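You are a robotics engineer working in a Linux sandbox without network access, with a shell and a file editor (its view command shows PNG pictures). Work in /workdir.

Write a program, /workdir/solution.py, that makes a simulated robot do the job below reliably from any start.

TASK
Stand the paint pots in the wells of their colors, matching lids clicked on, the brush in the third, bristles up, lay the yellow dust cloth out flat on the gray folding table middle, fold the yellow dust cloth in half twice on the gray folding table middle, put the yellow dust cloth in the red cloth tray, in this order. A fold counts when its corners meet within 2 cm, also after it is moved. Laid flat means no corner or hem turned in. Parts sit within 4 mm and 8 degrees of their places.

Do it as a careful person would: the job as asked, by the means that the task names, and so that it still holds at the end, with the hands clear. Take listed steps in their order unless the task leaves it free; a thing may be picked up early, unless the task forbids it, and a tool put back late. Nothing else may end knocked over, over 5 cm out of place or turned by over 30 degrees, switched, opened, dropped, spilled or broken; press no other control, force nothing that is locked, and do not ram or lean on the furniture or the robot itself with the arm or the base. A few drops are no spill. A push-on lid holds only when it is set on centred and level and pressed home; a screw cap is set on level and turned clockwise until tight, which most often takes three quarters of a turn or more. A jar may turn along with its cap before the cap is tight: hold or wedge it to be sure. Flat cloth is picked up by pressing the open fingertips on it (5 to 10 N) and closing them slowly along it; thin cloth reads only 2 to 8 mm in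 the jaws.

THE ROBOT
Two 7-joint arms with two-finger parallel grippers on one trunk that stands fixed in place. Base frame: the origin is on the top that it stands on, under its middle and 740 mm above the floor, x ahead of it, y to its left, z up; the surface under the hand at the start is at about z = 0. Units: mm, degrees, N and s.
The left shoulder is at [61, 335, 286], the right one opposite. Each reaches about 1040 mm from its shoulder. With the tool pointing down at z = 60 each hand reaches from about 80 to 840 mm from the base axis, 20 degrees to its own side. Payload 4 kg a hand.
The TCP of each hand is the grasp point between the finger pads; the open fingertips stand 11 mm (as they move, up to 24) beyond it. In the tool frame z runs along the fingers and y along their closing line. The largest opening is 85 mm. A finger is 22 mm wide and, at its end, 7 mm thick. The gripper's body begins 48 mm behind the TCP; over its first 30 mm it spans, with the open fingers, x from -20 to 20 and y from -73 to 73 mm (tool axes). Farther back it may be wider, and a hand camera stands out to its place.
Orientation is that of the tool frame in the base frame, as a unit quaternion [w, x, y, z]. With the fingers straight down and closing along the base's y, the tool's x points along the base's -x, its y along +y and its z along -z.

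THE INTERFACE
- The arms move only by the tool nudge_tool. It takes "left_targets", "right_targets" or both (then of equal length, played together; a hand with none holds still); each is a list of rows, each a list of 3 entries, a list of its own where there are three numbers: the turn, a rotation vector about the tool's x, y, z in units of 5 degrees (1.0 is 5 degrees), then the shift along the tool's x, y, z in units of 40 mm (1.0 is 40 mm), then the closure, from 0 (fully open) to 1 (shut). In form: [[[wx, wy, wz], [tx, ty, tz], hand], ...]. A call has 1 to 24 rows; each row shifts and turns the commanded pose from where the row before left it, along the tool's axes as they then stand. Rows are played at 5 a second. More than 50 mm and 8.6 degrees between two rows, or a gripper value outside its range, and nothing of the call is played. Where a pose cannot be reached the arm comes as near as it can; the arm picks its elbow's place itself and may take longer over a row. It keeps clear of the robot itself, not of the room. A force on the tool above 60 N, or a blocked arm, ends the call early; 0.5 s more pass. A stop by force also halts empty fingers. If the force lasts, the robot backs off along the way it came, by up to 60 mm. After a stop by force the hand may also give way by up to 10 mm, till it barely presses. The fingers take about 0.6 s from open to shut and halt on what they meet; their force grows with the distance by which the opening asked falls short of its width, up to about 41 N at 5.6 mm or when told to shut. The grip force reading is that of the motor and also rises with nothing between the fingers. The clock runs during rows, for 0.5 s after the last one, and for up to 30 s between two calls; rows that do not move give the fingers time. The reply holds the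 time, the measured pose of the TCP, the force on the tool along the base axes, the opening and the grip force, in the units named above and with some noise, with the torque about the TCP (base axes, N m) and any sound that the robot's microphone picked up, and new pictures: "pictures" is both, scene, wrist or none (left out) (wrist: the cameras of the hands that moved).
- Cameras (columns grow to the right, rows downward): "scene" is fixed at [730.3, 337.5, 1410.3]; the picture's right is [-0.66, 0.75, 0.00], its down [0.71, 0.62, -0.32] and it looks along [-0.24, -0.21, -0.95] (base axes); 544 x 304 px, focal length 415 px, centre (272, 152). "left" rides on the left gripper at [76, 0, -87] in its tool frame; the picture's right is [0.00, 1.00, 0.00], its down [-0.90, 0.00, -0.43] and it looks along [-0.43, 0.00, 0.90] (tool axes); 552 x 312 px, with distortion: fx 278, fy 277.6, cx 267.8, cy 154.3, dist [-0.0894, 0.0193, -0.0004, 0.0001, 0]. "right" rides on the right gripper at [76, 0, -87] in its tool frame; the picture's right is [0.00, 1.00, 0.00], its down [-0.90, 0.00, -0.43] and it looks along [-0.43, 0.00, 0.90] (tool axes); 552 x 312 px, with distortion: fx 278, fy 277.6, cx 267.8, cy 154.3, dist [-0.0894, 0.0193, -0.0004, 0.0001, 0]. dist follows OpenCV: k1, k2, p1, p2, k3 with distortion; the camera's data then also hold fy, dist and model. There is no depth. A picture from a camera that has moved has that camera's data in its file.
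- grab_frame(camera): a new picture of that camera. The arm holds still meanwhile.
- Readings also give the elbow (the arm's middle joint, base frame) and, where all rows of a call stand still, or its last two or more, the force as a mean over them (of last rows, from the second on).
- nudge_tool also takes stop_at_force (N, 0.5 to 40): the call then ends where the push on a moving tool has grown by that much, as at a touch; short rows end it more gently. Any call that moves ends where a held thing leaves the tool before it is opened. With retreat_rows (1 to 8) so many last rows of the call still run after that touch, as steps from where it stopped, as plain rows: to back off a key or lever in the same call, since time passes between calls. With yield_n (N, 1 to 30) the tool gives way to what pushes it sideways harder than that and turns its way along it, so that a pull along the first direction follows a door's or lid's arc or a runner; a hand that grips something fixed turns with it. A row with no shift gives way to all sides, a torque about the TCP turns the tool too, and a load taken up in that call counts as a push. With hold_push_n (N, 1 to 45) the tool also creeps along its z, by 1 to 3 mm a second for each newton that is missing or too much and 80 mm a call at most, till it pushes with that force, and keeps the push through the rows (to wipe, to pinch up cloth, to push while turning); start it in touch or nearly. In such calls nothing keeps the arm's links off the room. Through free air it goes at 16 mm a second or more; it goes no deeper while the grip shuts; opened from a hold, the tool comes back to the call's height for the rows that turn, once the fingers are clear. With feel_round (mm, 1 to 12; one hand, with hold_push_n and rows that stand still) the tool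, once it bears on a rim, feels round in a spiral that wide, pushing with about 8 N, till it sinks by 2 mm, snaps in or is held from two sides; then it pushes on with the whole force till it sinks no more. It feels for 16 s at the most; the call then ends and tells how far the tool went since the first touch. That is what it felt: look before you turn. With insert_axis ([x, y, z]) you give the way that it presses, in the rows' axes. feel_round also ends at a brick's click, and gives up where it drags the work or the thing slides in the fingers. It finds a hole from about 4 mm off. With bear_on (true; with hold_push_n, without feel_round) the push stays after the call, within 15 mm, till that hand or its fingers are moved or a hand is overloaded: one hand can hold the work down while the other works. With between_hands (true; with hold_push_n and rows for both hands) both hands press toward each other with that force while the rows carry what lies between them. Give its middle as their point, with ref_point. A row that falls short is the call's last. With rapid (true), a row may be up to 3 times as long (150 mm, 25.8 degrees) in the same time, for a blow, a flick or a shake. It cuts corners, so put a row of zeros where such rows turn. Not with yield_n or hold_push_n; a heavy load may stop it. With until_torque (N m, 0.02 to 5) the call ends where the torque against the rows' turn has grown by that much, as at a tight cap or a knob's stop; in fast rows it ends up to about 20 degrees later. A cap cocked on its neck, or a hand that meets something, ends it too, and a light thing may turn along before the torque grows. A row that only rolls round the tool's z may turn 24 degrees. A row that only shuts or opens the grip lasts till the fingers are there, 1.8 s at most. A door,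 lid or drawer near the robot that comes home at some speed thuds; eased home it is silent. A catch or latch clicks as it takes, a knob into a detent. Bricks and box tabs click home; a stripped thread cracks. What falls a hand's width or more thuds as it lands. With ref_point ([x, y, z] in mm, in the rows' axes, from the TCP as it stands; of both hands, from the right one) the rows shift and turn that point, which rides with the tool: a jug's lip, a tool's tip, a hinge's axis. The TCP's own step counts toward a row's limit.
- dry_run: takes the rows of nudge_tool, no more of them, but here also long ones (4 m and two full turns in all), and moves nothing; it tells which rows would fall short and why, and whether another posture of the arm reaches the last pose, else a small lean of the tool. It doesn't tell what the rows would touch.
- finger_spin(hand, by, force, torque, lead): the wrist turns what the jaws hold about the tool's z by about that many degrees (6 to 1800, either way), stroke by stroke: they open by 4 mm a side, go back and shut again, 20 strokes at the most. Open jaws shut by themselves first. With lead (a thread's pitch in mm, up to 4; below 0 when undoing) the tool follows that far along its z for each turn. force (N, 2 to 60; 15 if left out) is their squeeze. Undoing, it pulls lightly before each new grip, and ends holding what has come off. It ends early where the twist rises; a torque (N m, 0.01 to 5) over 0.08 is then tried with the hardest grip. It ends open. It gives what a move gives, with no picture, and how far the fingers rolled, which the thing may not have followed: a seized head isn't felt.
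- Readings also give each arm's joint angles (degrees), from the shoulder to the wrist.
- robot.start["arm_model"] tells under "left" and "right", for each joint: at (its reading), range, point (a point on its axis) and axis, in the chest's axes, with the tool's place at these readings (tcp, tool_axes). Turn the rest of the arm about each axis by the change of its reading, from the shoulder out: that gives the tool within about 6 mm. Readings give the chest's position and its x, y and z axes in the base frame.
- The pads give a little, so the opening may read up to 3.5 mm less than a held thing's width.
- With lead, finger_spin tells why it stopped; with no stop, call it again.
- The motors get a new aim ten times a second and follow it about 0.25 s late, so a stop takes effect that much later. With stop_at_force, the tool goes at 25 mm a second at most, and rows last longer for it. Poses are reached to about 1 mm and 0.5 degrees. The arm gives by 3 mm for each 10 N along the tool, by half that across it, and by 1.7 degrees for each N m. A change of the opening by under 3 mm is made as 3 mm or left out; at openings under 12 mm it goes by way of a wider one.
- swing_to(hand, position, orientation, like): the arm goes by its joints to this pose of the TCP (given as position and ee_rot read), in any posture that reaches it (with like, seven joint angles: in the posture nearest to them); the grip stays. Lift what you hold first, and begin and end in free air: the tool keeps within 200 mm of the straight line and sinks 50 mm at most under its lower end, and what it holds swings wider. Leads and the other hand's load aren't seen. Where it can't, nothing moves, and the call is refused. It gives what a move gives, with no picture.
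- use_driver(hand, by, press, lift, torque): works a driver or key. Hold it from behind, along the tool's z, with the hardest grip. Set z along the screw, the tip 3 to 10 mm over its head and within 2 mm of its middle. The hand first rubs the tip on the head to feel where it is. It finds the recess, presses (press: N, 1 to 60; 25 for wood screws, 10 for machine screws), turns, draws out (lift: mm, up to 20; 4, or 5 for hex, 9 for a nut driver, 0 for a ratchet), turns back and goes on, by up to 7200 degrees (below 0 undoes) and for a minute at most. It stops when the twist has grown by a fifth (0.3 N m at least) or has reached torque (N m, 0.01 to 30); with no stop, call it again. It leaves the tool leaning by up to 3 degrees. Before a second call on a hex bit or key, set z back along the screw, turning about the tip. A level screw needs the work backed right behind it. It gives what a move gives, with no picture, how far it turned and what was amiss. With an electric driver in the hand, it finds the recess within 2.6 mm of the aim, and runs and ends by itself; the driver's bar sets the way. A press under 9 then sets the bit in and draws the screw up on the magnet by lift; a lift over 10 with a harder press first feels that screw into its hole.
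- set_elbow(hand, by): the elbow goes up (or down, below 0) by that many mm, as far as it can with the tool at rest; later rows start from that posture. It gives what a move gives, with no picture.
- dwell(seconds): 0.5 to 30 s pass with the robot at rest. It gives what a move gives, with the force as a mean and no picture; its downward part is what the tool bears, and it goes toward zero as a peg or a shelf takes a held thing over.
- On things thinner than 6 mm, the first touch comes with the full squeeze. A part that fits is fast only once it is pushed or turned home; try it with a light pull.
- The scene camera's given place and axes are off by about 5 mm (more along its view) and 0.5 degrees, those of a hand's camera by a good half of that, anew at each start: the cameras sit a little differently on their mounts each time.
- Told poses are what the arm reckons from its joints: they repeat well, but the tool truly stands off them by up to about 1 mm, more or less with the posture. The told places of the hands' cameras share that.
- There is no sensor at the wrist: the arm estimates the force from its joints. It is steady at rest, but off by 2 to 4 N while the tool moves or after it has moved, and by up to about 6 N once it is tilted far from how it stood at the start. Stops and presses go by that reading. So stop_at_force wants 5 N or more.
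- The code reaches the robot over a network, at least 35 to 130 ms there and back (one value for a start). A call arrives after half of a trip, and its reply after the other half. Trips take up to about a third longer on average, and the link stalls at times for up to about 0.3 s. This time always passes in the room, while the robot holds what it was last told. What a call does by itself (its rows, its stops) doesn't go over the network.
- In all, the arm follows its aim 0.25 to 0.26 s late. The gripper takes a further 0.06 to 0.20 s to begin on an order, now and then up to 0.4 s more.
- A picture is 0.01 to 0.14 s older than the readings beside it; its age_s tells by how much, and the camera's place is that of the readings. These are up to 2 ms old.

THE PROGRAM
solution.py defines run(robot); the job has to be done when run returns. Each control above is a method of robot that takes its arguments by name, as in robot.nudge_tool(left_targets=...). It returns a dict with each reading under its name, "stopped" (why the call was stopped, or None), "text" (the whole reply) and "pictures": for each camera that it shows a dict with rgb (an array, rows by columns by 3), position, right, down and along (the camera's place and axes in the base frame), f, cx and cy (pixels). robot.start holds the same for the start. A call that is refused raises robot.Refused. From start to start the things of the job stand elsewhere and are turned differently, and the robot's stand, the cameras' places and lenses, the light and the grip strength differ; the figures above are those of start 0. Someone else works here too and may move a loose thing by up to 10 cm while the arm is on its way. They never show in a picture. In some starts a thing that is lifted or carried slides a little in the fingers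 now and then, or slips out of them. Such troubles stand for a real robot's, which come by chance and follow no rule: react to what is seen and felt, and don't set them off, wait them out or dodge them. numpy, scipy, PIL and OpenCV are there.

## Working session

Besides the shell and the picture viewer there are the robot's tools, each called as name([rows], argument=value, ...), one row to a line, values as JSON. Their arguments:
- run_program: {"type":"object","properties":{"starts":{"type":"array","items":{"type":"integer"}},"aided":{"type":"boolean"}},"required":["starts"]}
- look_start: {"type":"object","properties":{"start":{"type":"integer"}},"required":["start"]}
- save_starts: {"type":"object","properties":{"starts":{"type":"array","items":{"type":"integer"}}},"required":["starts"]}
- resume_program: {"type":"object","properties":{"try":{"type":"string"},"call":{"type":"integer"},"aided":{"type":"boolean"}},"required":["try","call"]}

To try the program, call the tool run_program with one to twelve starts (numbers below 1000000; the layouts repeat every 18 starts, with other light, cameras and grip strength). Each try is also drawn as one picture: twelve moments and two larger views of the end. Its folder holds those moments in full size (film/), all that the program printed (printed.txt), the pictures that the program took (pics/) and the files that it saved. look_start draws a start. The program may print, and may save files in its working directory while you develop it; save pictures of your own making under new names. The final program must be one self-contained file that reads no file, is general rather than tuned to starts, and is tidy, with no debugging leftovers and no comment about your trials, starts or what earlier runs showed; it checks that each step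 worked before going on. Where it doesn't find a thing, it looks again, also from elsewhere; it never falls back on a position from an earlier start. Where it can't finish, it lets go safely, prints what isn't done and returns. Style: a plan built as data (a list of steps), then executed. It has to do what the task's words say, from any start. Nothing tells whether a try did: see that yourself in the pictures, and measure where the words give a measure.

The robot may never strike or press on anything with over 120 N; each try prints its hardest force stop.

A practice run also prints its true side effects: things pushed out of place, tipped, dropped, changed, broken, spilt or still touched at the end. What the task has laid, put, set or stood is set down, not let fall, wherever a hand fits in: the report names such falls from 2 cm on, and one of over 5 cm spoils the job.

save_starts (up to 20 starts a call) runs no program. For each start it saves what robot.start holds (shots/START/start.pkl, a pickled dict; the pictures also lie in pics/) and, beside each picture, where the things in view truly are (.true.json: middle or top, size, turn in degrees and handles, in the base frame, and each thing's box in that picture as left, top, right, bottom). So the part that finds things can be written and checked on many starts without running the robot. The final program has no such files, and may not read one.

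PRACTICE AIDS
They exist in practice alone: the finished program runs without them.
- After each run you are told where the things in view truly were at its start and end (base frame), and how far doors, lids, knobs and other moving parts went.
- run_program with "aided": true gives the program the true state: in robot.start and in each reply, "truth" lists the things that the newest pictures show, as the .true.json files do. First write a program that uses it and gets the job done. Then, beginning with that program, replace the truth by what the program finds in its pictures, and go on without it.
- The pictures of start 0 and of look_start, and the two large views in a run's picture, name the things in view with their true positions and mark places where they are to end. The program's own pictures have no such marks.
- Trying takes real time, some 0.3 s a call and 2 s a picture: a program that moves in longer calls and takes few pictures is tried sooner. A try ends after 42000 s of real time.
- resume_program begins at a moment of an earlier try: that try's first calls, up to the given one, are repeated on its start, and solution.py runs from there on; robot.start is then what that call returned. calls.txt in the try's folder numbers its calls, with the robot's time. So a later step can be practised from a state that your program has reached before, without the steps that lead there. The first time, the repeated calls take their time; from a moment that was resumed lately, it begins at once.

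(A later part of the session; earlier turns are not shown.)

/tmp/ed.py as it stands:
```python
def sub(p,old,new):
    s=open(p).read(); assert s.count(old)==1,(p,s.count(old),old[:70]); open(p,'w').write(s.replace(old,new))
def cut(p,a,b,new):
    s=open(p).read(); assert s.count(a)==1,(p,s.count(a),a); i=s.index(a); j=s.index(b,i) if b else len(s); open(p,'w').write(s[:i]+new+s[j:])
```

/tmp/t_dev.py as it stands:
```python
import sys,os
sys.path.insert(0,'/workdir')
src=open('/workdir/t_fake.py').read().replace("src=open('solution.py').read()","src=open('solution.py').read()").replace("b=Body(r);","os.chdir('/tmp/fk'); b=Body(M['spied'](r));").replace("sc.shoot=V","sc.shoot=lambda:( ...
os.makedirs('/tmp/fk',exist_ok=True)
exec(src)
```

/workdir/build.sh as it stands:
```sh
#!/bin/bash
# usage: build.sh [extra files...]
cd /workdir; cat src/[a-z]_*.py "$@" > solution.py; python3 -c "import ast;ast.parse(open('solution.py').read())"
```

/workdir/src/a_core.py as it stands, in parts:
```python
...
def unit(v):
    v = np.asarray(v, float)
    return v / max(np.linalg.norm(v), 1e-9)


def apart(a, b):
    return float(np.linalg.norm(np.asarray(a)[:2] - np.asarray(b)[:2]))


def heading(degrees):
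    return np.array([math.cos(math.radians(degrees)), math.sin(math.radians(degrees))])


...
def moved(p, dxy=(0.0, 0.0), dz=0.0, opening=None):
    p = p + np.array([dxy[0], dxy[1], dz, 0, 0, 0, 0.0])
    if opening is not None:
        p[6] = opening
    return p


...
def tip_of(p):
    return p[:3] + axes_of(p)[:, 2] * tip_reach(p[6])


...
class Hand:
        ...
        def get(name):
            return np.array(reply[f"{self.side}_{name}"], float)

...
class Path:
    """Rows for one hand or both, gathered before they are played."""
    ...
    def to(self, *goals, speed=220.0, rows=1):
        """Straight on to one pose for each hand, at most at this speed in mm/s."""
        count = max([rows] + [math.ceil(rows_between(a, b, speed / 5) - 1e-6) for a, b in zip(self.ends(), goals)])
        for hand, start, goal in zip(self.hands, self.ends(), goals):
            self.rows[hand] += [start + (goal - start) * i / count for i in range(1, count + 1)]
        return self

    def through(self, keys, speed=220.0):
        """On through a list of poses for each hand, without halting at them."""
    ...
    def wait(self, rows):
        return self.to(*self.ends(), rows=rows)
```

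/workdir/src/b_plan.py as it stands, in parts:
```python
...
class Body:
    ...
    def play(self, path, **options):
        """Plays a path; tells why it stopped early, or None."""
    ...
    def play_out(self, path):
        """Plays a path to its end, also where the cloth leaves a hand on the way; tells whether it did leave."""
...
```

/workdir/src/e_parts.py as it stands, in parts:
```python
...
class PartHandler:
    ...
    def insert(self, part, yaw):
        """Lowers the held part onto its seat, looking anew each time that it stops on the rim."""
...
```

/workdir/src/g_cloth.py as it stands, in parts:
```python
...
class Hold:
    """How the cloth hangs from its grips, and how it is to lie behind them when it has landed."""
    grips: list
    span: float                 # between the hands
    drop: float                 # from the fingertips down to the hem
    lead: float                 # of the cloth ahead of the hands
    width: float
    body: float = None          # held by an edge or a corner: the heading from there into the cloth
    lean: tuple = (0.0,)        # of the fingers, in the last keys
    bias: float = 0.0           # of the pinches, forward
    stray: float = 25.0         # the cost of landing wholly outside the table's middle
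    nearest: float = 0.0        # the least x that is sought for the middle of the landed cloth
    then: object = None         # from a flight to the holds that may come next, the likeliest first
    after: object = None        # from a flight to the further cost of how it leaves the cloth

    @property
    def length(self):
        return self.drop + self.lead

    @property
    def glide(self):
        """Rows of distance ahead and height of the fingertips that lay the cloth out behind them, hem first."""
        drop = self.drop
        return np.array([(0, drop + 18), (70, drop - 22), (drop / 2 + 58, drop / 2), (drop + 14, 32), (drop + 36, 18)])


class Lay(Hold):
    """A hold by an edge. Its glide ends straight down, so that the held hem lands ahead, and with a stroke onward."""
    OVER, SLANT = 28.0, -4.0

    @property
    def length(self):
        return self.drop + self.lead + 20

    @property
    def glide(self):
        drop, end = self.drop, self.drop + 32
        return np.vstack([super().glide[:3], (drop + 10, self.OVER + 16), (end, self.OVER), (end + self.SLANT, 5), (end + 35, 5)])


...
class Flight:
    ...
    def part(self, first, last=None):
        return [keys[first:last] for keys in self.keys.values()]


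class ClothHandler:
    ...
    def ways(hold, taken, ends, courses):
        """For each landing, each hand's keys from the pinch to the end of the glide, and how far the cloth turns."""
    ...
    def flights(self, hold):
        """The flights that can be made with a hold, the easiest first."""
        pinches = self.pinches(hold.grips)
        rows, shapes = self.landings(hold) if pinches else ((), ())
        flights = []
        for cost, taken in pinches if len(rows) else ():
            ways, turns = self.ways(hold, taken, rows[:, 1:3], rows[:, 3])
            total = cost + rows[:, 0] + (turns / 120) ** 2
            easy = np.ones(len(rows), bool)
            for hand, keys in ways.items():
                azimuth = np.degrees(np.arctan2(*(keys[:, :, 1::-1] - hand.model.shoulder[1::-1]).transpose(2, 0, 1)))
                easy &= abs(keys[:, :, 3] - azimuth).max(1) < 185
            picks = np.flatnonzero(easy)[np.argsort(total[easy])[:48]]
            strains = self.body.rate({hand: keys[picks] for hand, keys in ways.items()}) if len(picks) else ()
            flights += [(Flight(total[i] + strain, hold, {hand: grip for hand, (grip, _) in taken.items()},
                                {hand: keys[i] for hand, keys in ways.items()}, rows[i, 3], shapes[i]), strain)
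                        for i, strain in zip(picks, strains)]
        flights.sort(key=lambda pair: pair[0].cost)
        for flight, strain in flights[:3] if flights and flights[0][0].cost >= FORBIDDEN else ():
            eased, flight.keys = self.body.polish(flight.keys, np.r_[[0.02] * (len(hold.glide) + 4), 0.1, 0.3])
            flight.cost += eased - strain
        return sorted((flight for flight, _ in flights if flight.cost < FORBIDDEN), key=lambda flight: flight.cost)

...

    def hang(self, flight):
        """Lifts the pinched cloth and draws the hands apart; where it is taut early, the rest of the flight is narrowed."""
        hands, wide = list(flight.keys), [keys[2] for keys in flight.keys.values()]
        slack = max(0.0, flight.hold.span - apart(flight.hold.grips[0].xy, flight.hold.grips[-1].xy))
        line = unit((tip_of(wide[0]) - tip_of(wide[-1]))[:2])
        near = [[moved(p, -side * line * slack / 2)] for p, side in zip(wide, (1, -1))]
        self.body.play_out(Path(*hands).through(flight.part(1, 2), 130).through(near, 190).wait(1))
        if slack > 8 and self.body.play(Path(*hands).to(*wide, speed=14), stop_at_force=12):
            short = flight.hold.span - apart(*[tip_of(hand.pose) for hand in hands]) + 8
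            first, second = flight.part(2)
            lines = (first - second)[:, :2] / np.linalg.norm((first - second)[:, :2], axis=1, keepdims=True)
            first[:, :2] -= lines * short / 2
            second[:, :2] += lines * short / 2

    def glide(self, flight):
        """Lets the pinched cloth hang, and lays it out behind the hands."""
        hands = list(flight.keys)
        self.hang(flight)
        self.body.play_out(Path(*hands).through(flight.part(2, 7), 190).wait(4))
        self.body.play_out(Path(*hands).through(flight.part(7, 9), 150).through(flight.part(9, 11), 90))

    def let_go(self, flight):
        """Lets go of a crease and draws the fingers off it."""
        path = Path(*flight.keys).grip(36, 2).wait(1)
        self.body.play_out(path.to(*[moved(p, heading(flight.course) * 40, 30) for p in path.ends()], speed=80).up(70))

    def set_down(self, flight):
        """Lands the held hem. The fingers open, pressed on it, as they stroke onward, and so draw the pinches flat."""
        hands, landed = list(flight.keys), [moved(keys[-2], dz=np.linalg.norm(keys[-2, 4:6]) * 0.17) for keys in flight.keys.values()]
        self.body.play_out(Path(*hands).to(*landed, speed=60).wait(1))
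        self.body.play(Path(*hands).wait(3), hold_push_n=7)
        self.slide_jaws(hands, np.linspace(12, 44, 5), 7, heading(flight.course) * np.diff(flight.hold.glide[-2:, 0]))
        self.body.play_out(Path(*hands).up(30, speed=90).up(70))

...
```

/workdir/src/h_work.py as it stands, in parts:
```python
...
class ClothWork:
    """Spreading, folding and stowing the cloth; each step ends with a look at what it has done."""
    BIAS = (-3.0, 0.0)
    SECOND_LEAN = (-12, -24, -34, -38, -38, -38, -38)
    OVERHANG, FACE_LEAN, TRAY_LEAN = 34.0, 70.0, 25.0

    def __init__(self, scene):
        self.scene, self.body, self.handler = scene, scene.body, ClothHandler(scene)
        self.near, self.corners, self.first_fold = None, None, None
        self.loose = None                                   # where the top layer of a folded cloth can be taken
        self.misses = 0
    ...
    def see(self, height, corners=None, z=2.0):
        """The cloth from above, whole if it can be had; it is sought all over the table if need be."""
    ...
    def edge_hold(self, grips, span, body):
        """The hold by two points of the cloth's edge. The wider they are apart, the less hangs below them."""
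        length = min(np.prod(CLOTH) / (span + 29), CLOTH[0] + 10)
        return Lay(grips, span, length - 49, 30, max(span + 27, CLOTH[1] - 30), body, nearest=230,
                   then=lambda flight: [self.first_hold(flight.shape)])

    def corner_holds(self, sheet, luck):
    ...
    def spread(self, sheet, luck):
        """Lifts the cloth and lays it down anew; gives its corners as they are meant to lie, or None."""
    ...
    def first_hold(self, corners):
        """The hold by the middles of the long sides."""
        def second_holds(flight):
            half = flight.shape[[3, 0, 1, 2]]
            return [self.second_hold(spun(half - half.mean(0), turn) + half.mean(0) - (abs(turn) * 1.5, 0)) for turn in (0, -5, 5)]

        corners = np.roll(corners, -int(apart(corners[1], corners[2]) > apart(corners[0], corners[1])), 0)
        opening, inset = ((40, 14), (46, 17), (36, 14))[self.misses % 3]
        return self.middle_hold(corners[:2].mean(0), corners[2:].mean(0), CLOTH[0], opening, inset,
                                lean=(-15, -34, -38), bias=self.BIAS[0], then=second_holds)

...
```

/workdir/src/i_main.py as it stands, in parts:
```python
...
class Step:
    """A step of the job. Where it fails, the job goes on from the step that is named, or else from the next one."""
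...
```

```bash
cd /workdir && sed -n 1,135p src/e_parts.py; cat t_shots.py t_zoom.py t_p2.py
```

```text
# ---------------------------------------------------------------- looking about

SURVEY = (((430, 330), 450, 0), ((640, 300), 450, 0), ((540, 20), 430, -20))
FURTHER = (((560, 440), 340, 30), ((700, 160), 340, -10), ((340, 400), 340, 20), ((400, 130), 340, -20),
           ((700, 420), 340, 10), ((480, -120), 380, -40), ((260, 60), 400, -20))
HALF_TABLE = np.array([540.0, 450.0])


class Scene:
    """What the left hand's camera has shown of the table and the things on it."""

    def __init__(self, body):
        self.body, self.hand = body, body.left
        self.mount, self.gray = np.zeros(6), None
        self.holder, self.tray = Holder(), Tray()
        self.parts = {part.name: part for part in (
            Pot("cream pot", "cream"), Pot("green pot", "green"), Lid("cream lid", "cream"), Lid("green lid", "green"),
            Brush("brush", "handle"))}
        self.seated, self.heap, self.middle = [], [], None
        body.things = self.blocks

    def blocks(self, without=()):
        things = [thing for thing in (self.holder, self.tray, *self.parts.values()) if thing not in without]
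        return [piece for thing in things if thing.xy is not None for piece in thing.blocks] + self.heap

    def shoot(self):
        picture = self.body.robot.grab_frame(camera="left")["pictures"]["left"]
        view = View(picture, self.hand.opening, self.mount, np.ones(3) if self.gray is None else self.gray)
        if self.gray is None:
            colours = view.plan(0, view.place, 150, 5)[1].reshape(-1, 3)
            shade, red, blue = np.median(colours, 0)
            self.gray = np.exp(shade + np.array([red, 0, blue]))
            view.balance(self.gray)
        return view

    def look(self, xy, height, yaw=None, tilt=CAMERA_TILT, ahead=0.0):
        """A picture from above with this place so far ahead of its middle, taken in an easy pose near the one asked for."""
        hand = self.hand
        yaw = hand.outward(xy) / 2 if yaw is None else yaw
        options = np.array(list(itertools.product((0, -25, 25, -50, 50, -80, 80), (0, -8, 8, -16, 16, -24), (0, -40))))
        poses = np.array([view_pose(xy[:2] - heading(yaw + turn) * ahead, height + lower, yaw + turn, tilt + more)
                          for turn, more, lower in options])
        costs = self.body.rate({hand: poses[:, None]}) + ((options / [50, 12, 40]) ** 2).sum(1)
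        self.body.travel({hand: poses[np.argmin(costs)]})
        self.body.play(Path(hand).wait(1))
        return self.shoot()

    def follow_holder(self, view):
        seen = self.holder.find(view)
        for part in self.seated if seen else ():
            part.xy = self.holder.well(part.colour)
        return seen

    def assign(self, parts, views, near, reach, foot=0.0):
        """Seeks these parts round a place, no two of them on one spot; gives those that were found."""
        grid = np.mgrid[-reach:reach:4.0, -reach:reach:4.0].reshape(2, -1).T + near[:2]
        taken = [piece for thing in (self.holder, *self.parts.values()) if thing not in parts and thing.xy is not None
                 and not (foot and thing is self.holder) for piece in thing.blocks]
        grid = grid[plan_gap(grid, np.array(taken)).min(1) > 6] if taken else grid
        options = [[(score, xy) for score, xy in sightings(part, views, grid, foot) if score > part.LEAST_MATCH]
                   + [(0.0, None)] for part in parts]

        def worth(choice):
            places = [xy for _, xy in choice if xy is not None]
            return sum(score for score, _ in choice) - any(apart(a, b) < 32 for a, b in itertools.combinations(places, 2))

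        found = []
        for part, (_, xy) in zip(parts, max(itertools.product(*options), key=worth)):
            if xy is not None:
                part.xy, part.foot = xy, foot
                found.append(part)
        return found

    def mark_heap(self, views):
        """Notes where the crumpled cloth lies, to keep clear of it."""
        cells = np.zeros((0, 2))
        for view in views:
            grid, colours, seen = view.plan(10, (320, 80), 360, 6)
            cells = np.vstack([cells, grid[opened((likeness(colours, "yellow") > 0.4) & seen, 1)]])
        spots, counts = np.unique(np.round(cells / 45) * 45, axis=0, return_counts=True)
        self.heap = [block(xy, xy, 20, 35) for xy in spots[counts > 30]]

    def survey(self):
        """Finds the table's edges and all that stands on it, and learns how the camera sits."""
        body, parts = self.body, list(self.parts.values())
        body.travel({self.hand: view_pose(*SURVEY[0]), body.right: body.rest_pose(body.right)})
        views, calibrated = [], False
        for count, spot in enumerate(SURVEY + FURTHER, 1):
            views.append(self.look(*spot))
            for box in (self.holder, self.tray):
                if box.xy is None or apart(box.xy, views[-1].place) < 200:
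                    box.find(views[-1], views[-1].place, 400)
            if count < len(SURVEY) or self.holder.xy is None:
                continue
            if not calibrated:
                calibrated = self.calibrate()
                for view in views:
                    view.mount(self.mount)
            edges = table_edge(views, 0, (100, 480)), table_edge(views, 1, (280, 680))
            if len(self.assign(parts, views, np.array([520, 200]), 420)) == len(parts) and None not in edges \
                    and self.tray.xy is not None:
                break
        if self.holder.xy is None or None in edges:
            raise Trouble("the pot holder or the table's edges were not found")
        self.middle = np.array(edges) - HALF_TABLE
        body.table = table_top(edges[1])
        self.mark_heap(views)

    def calibrate(self):
        """Learns how the camera sits from pictures of the holder from four sides."""
        views = []
        for yaw, height, tilt in ((-100, 250, 20), (-10, 240, 25), (80, 250, 20), (10, 250, 5)):
            views.append(self.look(self.holder.xy, height, yaw, tilt))
            self.holder.find(views[-1])
        mount, miss = self.holder.calibrate(views)
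        if miss < 1.5:
            self.mount = mount
            views[-1].mount(mount)
            self.holder.find(views[-1])
        return miss < 1.5

    def seek(self, part):
        """Looks for a loose part: where it was last known, and then all over the table."""
        views, was = [], part.xy
        for spot in (((was, 330),) if was is not None else ()) + SURVEY + FURTHER:
            views.append(self.look(*spot))
            if apart(views[-1].place, self.holder.xy) < 160:
                self.follow_holder(views[-1])
            loose = [other for other in self.parts.values() if other not in self.seated
                     and (other is part or other.xy is not None and apart(other.xy, views[-1].place) < 200)]
            for foot in (0.0, self.holder.TOP):
                near, reach = (self.holder.xy, 100) if foot else (views[-1].place, 400)
                if part in self.assign([part] if foot else loose, views[-1:], near, reach, foot):
"""t_shots.py RUN cols scale start:n,n ... -> raw shots with the true corners"""
import sys
from lib import *
run,cols,k=sys.argv[1],int(sys.argv[2]),float(sys.argv[3]); ims=[]
for a in sys.argv[4:]:
    s,ns=a.split(':'); S=load(run,s)
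    for n in ns.split(','):
        for sh in ([S[int(n)]] if n.isdigit() else [x for x in S if x['tag'].startswith(n.replace('_',' '))]):
            im=cv2.resize(np.ascontiguousarray(sh['pic']['rgb'][...,::-1]),None,fx=k,fy=k,interpolation=cv2.INTER_CUBIC if k>1 else cv2.INTER_AREA); c=sh['truth'].get('yellow dust cloth')
            if c and sh['camera']!='scene':
                v=View(sh['pic'],85,sh['mount'] if sh['camera']=='left' else np.zeros(6),np.ones(3))
                for i,p in enumerate(v.pixels(np.array(c['own_corners']))):
                    if np.isfinite(p).all() and abs(p).max()<2000: dots(im,p,(255,0,0),k,2); cv2.putText(im,str(i),tuple((p*k+4).astype(int).tolist()),0,.4,(255,0,0))
            cv2.putText(im,f"{s}:{sh['n']} {sh['camera'][0]} {sh['tag'][:22]} {sh['opening'].get(sh['camera'],'')}",(3,12),0,.45,(0,0,255),1); ims.append(im)
mont(ims,'v/a.png',cols)
"""t_zoom.py RUN cols scale x0,y0,x1,y1 start:n,n"""
import sys
from lib import *
run,cols,k=sys.argv[1],int(sys.argv[2]),float(sys.argv[3]); x0,y0,x1,y1=map(int,sys.argv[4].split(',')); ims=[]
for a in sys.argv[5:]:
    s,ns=a.split(':'); S=load(run,s)
    for n in ns.split(','):
        for sh in ([S[int(n)]] if n.isdigit() else [x for x in S if x['tag'].startswith(n.replace('_',' '))]):
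            im=sh['pic']['rgb'][y0:y1,x0:x1,::-1].astype(float); im=np.clip(im*235/np.percentile(im,99.5),0,255).astype('u1')
            im=cv2.resize(np.ascontiguousarray(im),None,fx=k,fy=k,interpolation=cv2.INTER_CUBIC)
            cv2.putText(im,f"{s}:{sh['n']} {sh['camera'][0]} {sh['tag'][:18]} {sh['opening'].get(sh['camera'],'')}",(3,12),0,.45,(0,0,255),1); ims.append(im)
mont(ims,'v/a.png',cols)
import sys,re
from lib import *
run=sys.argv[1]
for a in sys.argv[2:]:
    s,ns=a.split(':'); S=load(run,s); n0,*rest=map(int,ns.split(','))
    C0=np.array(S[n0]['truth']['yellow dust cloth']['own_corners'])
    u=unit((C0[1]+C0[2]-C0[0]-C0[3])[:2]); c=C0[:,:2].mean(0)
    cen=np.array(S[n0]['truth']['yellow dust cloth']['centre'][:2]); v=across(u)*np.sign(across(u)@(cen-c))
    F=np.c_[u,v]
    print('==',s,'top corners', [i for i in range(4) if C0[i,2]>1.6])
    for n in [n0]+rest:
        t=S[n]['truth']['yellow dust cloth']; C=np.array(t['own_corners'])
        P=S[n]['poses']
        print(n,' '.join(f'{i}:({p[0]:.0f},{p[1]:.0f},{z:.0f})' for i,(p,z) in enumerate(zip((C[:,:2]-c)@F,C[:,2]))),'top',t['top_z'], *[f"{k[0]} tip {((tip_of(p)[:2]-c)@F).round()} z{tip_of(p)[2]:.0f} lean {(p[4:6]@F).round()} o{p[6]:.1f}" for k,p in P.items() if p[2]<100])
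```

```bash
cd /workdir && mkdir -p old/src_020 && cp src/*.py old/src_020/
python3 - <<'E'
import sys; sys.path.insert(0,'/tmp')
from ed import *
p='src/g_cloth.py'
sub(p,"(end, self.OVER), (end + self.SLANT, 5), (end + 35, 5)])","(end, self.OVER),\n                          (end + self.SLANT, 10), (end + self.SLANT, 5), (end + 35, 5)])")
sub(p,"""            easy = np.ones(len(rows), bool)
            for hand, keys in ways.items():
""","""            easy, onward = np.ones(len(rows), bool), np.array([heading(course) for course in rows[:, 3]])
            for hand, keys in ways.items():
                leans = (keys[:, -len(hold.lean):, 4:6] * onward[:, None]).sum(2)
                total += (((leans - hold.lean) / hold.strict) ** 2).mean(1)
""")
sub(p,"    bias: float = 0.0 ","    strict: float = 12.0        # the miss of that lean that costs one\n    bias: float = 0.0 ")
cut(p,"    def hang(self, flight):","    def glide(self, flight):",'''    def hang(self, flight):
        """Lifts the pinched cloth and draws the hands apart, a hem till it is taut. The rest of the flight keeps that span."""
        hands, wide = list(flight.keys), [keys[2] for keys in flight.keys.values()]
        slack = max(0.0, flight.hold.span - apart(flight.hold.grips[0].xy, flight.hold.grips[-1].xy))
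        line = unit((tip_of(wide[0]) - tip_of(wide[-1]))[:2])

        def widened(by):
            return [moved(p, side * line * by / 2) for p, side in zip(wide, (1, -1))]

        def tension():
            return float((hands[-1].force - hands[0].force)[:2] @ line / 2)

        self.body.play_out(Path(*hands).through(flight.part(1, 2), 130).through([[p] for p in widened(-slack)], 190).wait(1))
        if len(hands) < 2:
            return
        gain = 0.0
        if slack > 8 and self.body.play(Path(*hands).to(*wide, speed=14), stop_at_force=12):
            gain = apart(*[tip_of(hand.pose) for hand in hands]) - flight.hold.span - 8
        if isinstance(flight.hold, Lay):
            for step in range(8):
                self.body.play_out(Path(*hands).to(*widened(gain)).wait(3))
                log('TAUT', round(flight.hold.span + gain), round(apart(*[tip_of(hand.pose) for hand in hands]), 1), round(tension(), 1), [h.opening for h in hands])
                if tension() > Lay.PULL:
                    break
                gain += 4
        first, second = flight.part(2)
        lines = (first - second)[:, :2] / np.linalg.norm((first - second)[:, :2], axis=1, keepdims=True)
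        first[:, :2] += lines * gain / 2
        second[:, :2] -= lines * gain / 2

''')
sub(p,"    OVER, SLANT = 28.0, -4.0","    OVER, SLANT, PULL, LEAN = 28.0, -4.0, 6.0, 0.0")
sub(p,"self.body.play_out(Path(*hands).to(*landed, speed=60).wait(1))","self.body.play_out(Path(*hands).through(flight.part(-3, -2), 60).to(*landed, speed=60).wait(1))")
p='src/h_work.py'
sub(p,"body, nearest=230,\n","body, nearest=230,\n                   lean=(Lay.LEAN / 2, Lay.LEAN, Lay.LEAN, Lay.LEAN, 0, 0), strict=6,\n")
sub(p,"((40, 14), (46, 17), (36, 14))","((46, 14), (46, 17), (40, 14))")
sub(p,"BIAS = (-3.0, 0.0)","BIAS = (0.0, 0.0)")
E
cat > src/x12.py <<'E'
LIST = [37, 38, 63, 53, 42, 46, 48, 50, 52, 19, 20, 27]
CAP = 330
def vary(V):
    Lay.LEAN = (0, 14, 28)[V % 3]
    log('VARIANT lean', Lay.LEAN)
def make_plan(scene):
    W = ClothWork(scene)
    def lays():
        scene.heap = []; W.near = scene.middle + (40, -30); shape = None
        for attempt in range(12):
            sheet = W.see(480, shape)
            if scene.body.reply['clock'] > CAP - 35: return
            shape = W.spread(sheet, 1.0 if attempt < 1 else 0.5)
    return [Step('survey', scene.survey), Step('lays', lays), Step('lays', lays)]
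E
cat > /tmp/hook.py <<'E'
def log(*a): pass
import os
Lay.LEAN=float(os.environ.get('LEAN',0))
E
./build.sh /tmp/hook.py && (LEAN=0 LAYS=2 python3 t_fake.py 1 2 9 17 > /tmp/o0.txt & LEAN=28 LAYS=2 python3 t_fake.py 1 2 9 17 > /tmp/o1.txt; wait; cat /tmp/o0.txt /tmp/o1.txt)
```

```text
1  [200 100] 308 s | 2c s243 2@33 3@35: 7 at [210 100] c-45 o0.02 4s | 2c s303: 8 at [250 130] c-30 o0.06 5s | fold: 11 at [260 130] c30 o0.00 5s | fold: 2 at [220 130] c-105 o0.00 2s | tray:0
2  [150 100] 360 s | 2c s243 2@33 3@27: 6 at [230 100] c-45 o0.11 4s | 2c s243: 16 at [250  10] c60 o0.27 6s | 2c s303: 8 at [250 100] c30 o0.14 11s | fold: 2 at [230  70] c-15 o0.00 5s | fold: 2 at [230  70] c45 o0.00 2s | tray:0
9  [150  50] 448 s | 2c s243 2@32 3@33: 8 at [230  50] c-75 o0.07 4s | 2c s243: 10 at [230 -70] c60 o0.32 5s | 2c s243: 10 at [290  80] c75 o0.30 4s | 2c s243: 13 at [290  80] c75 o0.30 6s | 2c s243: 4 at [230  50] c-75 o0.07 6s | fold: 6 at [230  80] c-15 o0.00 5s | fold: 2 at [230  20] c60 o0.00 2s | tray:2
17 (true) [250 100] 307 s | 2c s243: 4 at [290 100] c-105 o0.01 4s | 2c s243: 6 at [290  70] c75 o0.03 4s | fold: 3 at [250 100] c-30 o0.00 4s | fold: 2 at [250  70] c60 o0.00 2s | tray:2
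1  [200 100] 325 s | 2c s243 2@33 3@35: 5 at [250 130] c-45 o0.08 4s | 2c s243: 8 at [230  70] c90 o0.00 4s | fold: 3 at [240  70] c-15 o0.00 5s | fold: 2 at [260  70] c60 o0.00 2s | tray:2
2  [150 100] 368 s | 2c s243 2@33 3@27: 7 at [230 100] c-45 o0.11 4s | 2c s243: 16 at [250  10] c60 o0.27 6s | 2c s303: 7 at [250 100] c30 o0.14 11s | fold: 2 at [230  70] c-15 o0.00 4s | fold: 2 at [230  70] c45 o0.00 2s | tray:0
9  [150  50] 409 s | 2c s243 2@32 3@33: 11 at [250 -10] c-105 o0.21 3s | 2c s243: 7 at [250  50] c75 o0.13 7s | 2c s225: 5 at [230  50] c90 o0.04 13s | 2c s303: 7 at [250  80] c30 o0.16 4s | fold: 4 at [230 110] c-30 o0.02 4s | fold: 3 at [230  20] c60 o0.00 2s | tray:2
17 (true) [250 100] 328 s | 2c s243: 5 at [230 100] c-60 o0.01 4s | 2c s243: 4 at [250  70] c90 o0.00 4s | fold: 2 at [270 100] c-15 o0.00 5s | fold: 2 at [270  70] c60 o0.00 2s | tray:2
```

```bash
cd /workdir && sed -i 's/^    return \[Step(.survey., scene.survey)/    return [Step("survey", scene.survey)/' src/x12.py && ./build.sh src/dev.py src/x12.py src/dev2.py && rm -f /tmp/fk/log.txt && timeout 300 python3 /tmp/t_dev.py 1 2>&1 | tail -5; grep -c TAUT /tmp/fk/log.txt
```

```text
  File "<string>", line 460, in play_out
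  File "<string>", line 2279, in _logged
  File "<string>", line 444, in play
  File "<string>", line 2333, in _capped
Cap
56
```

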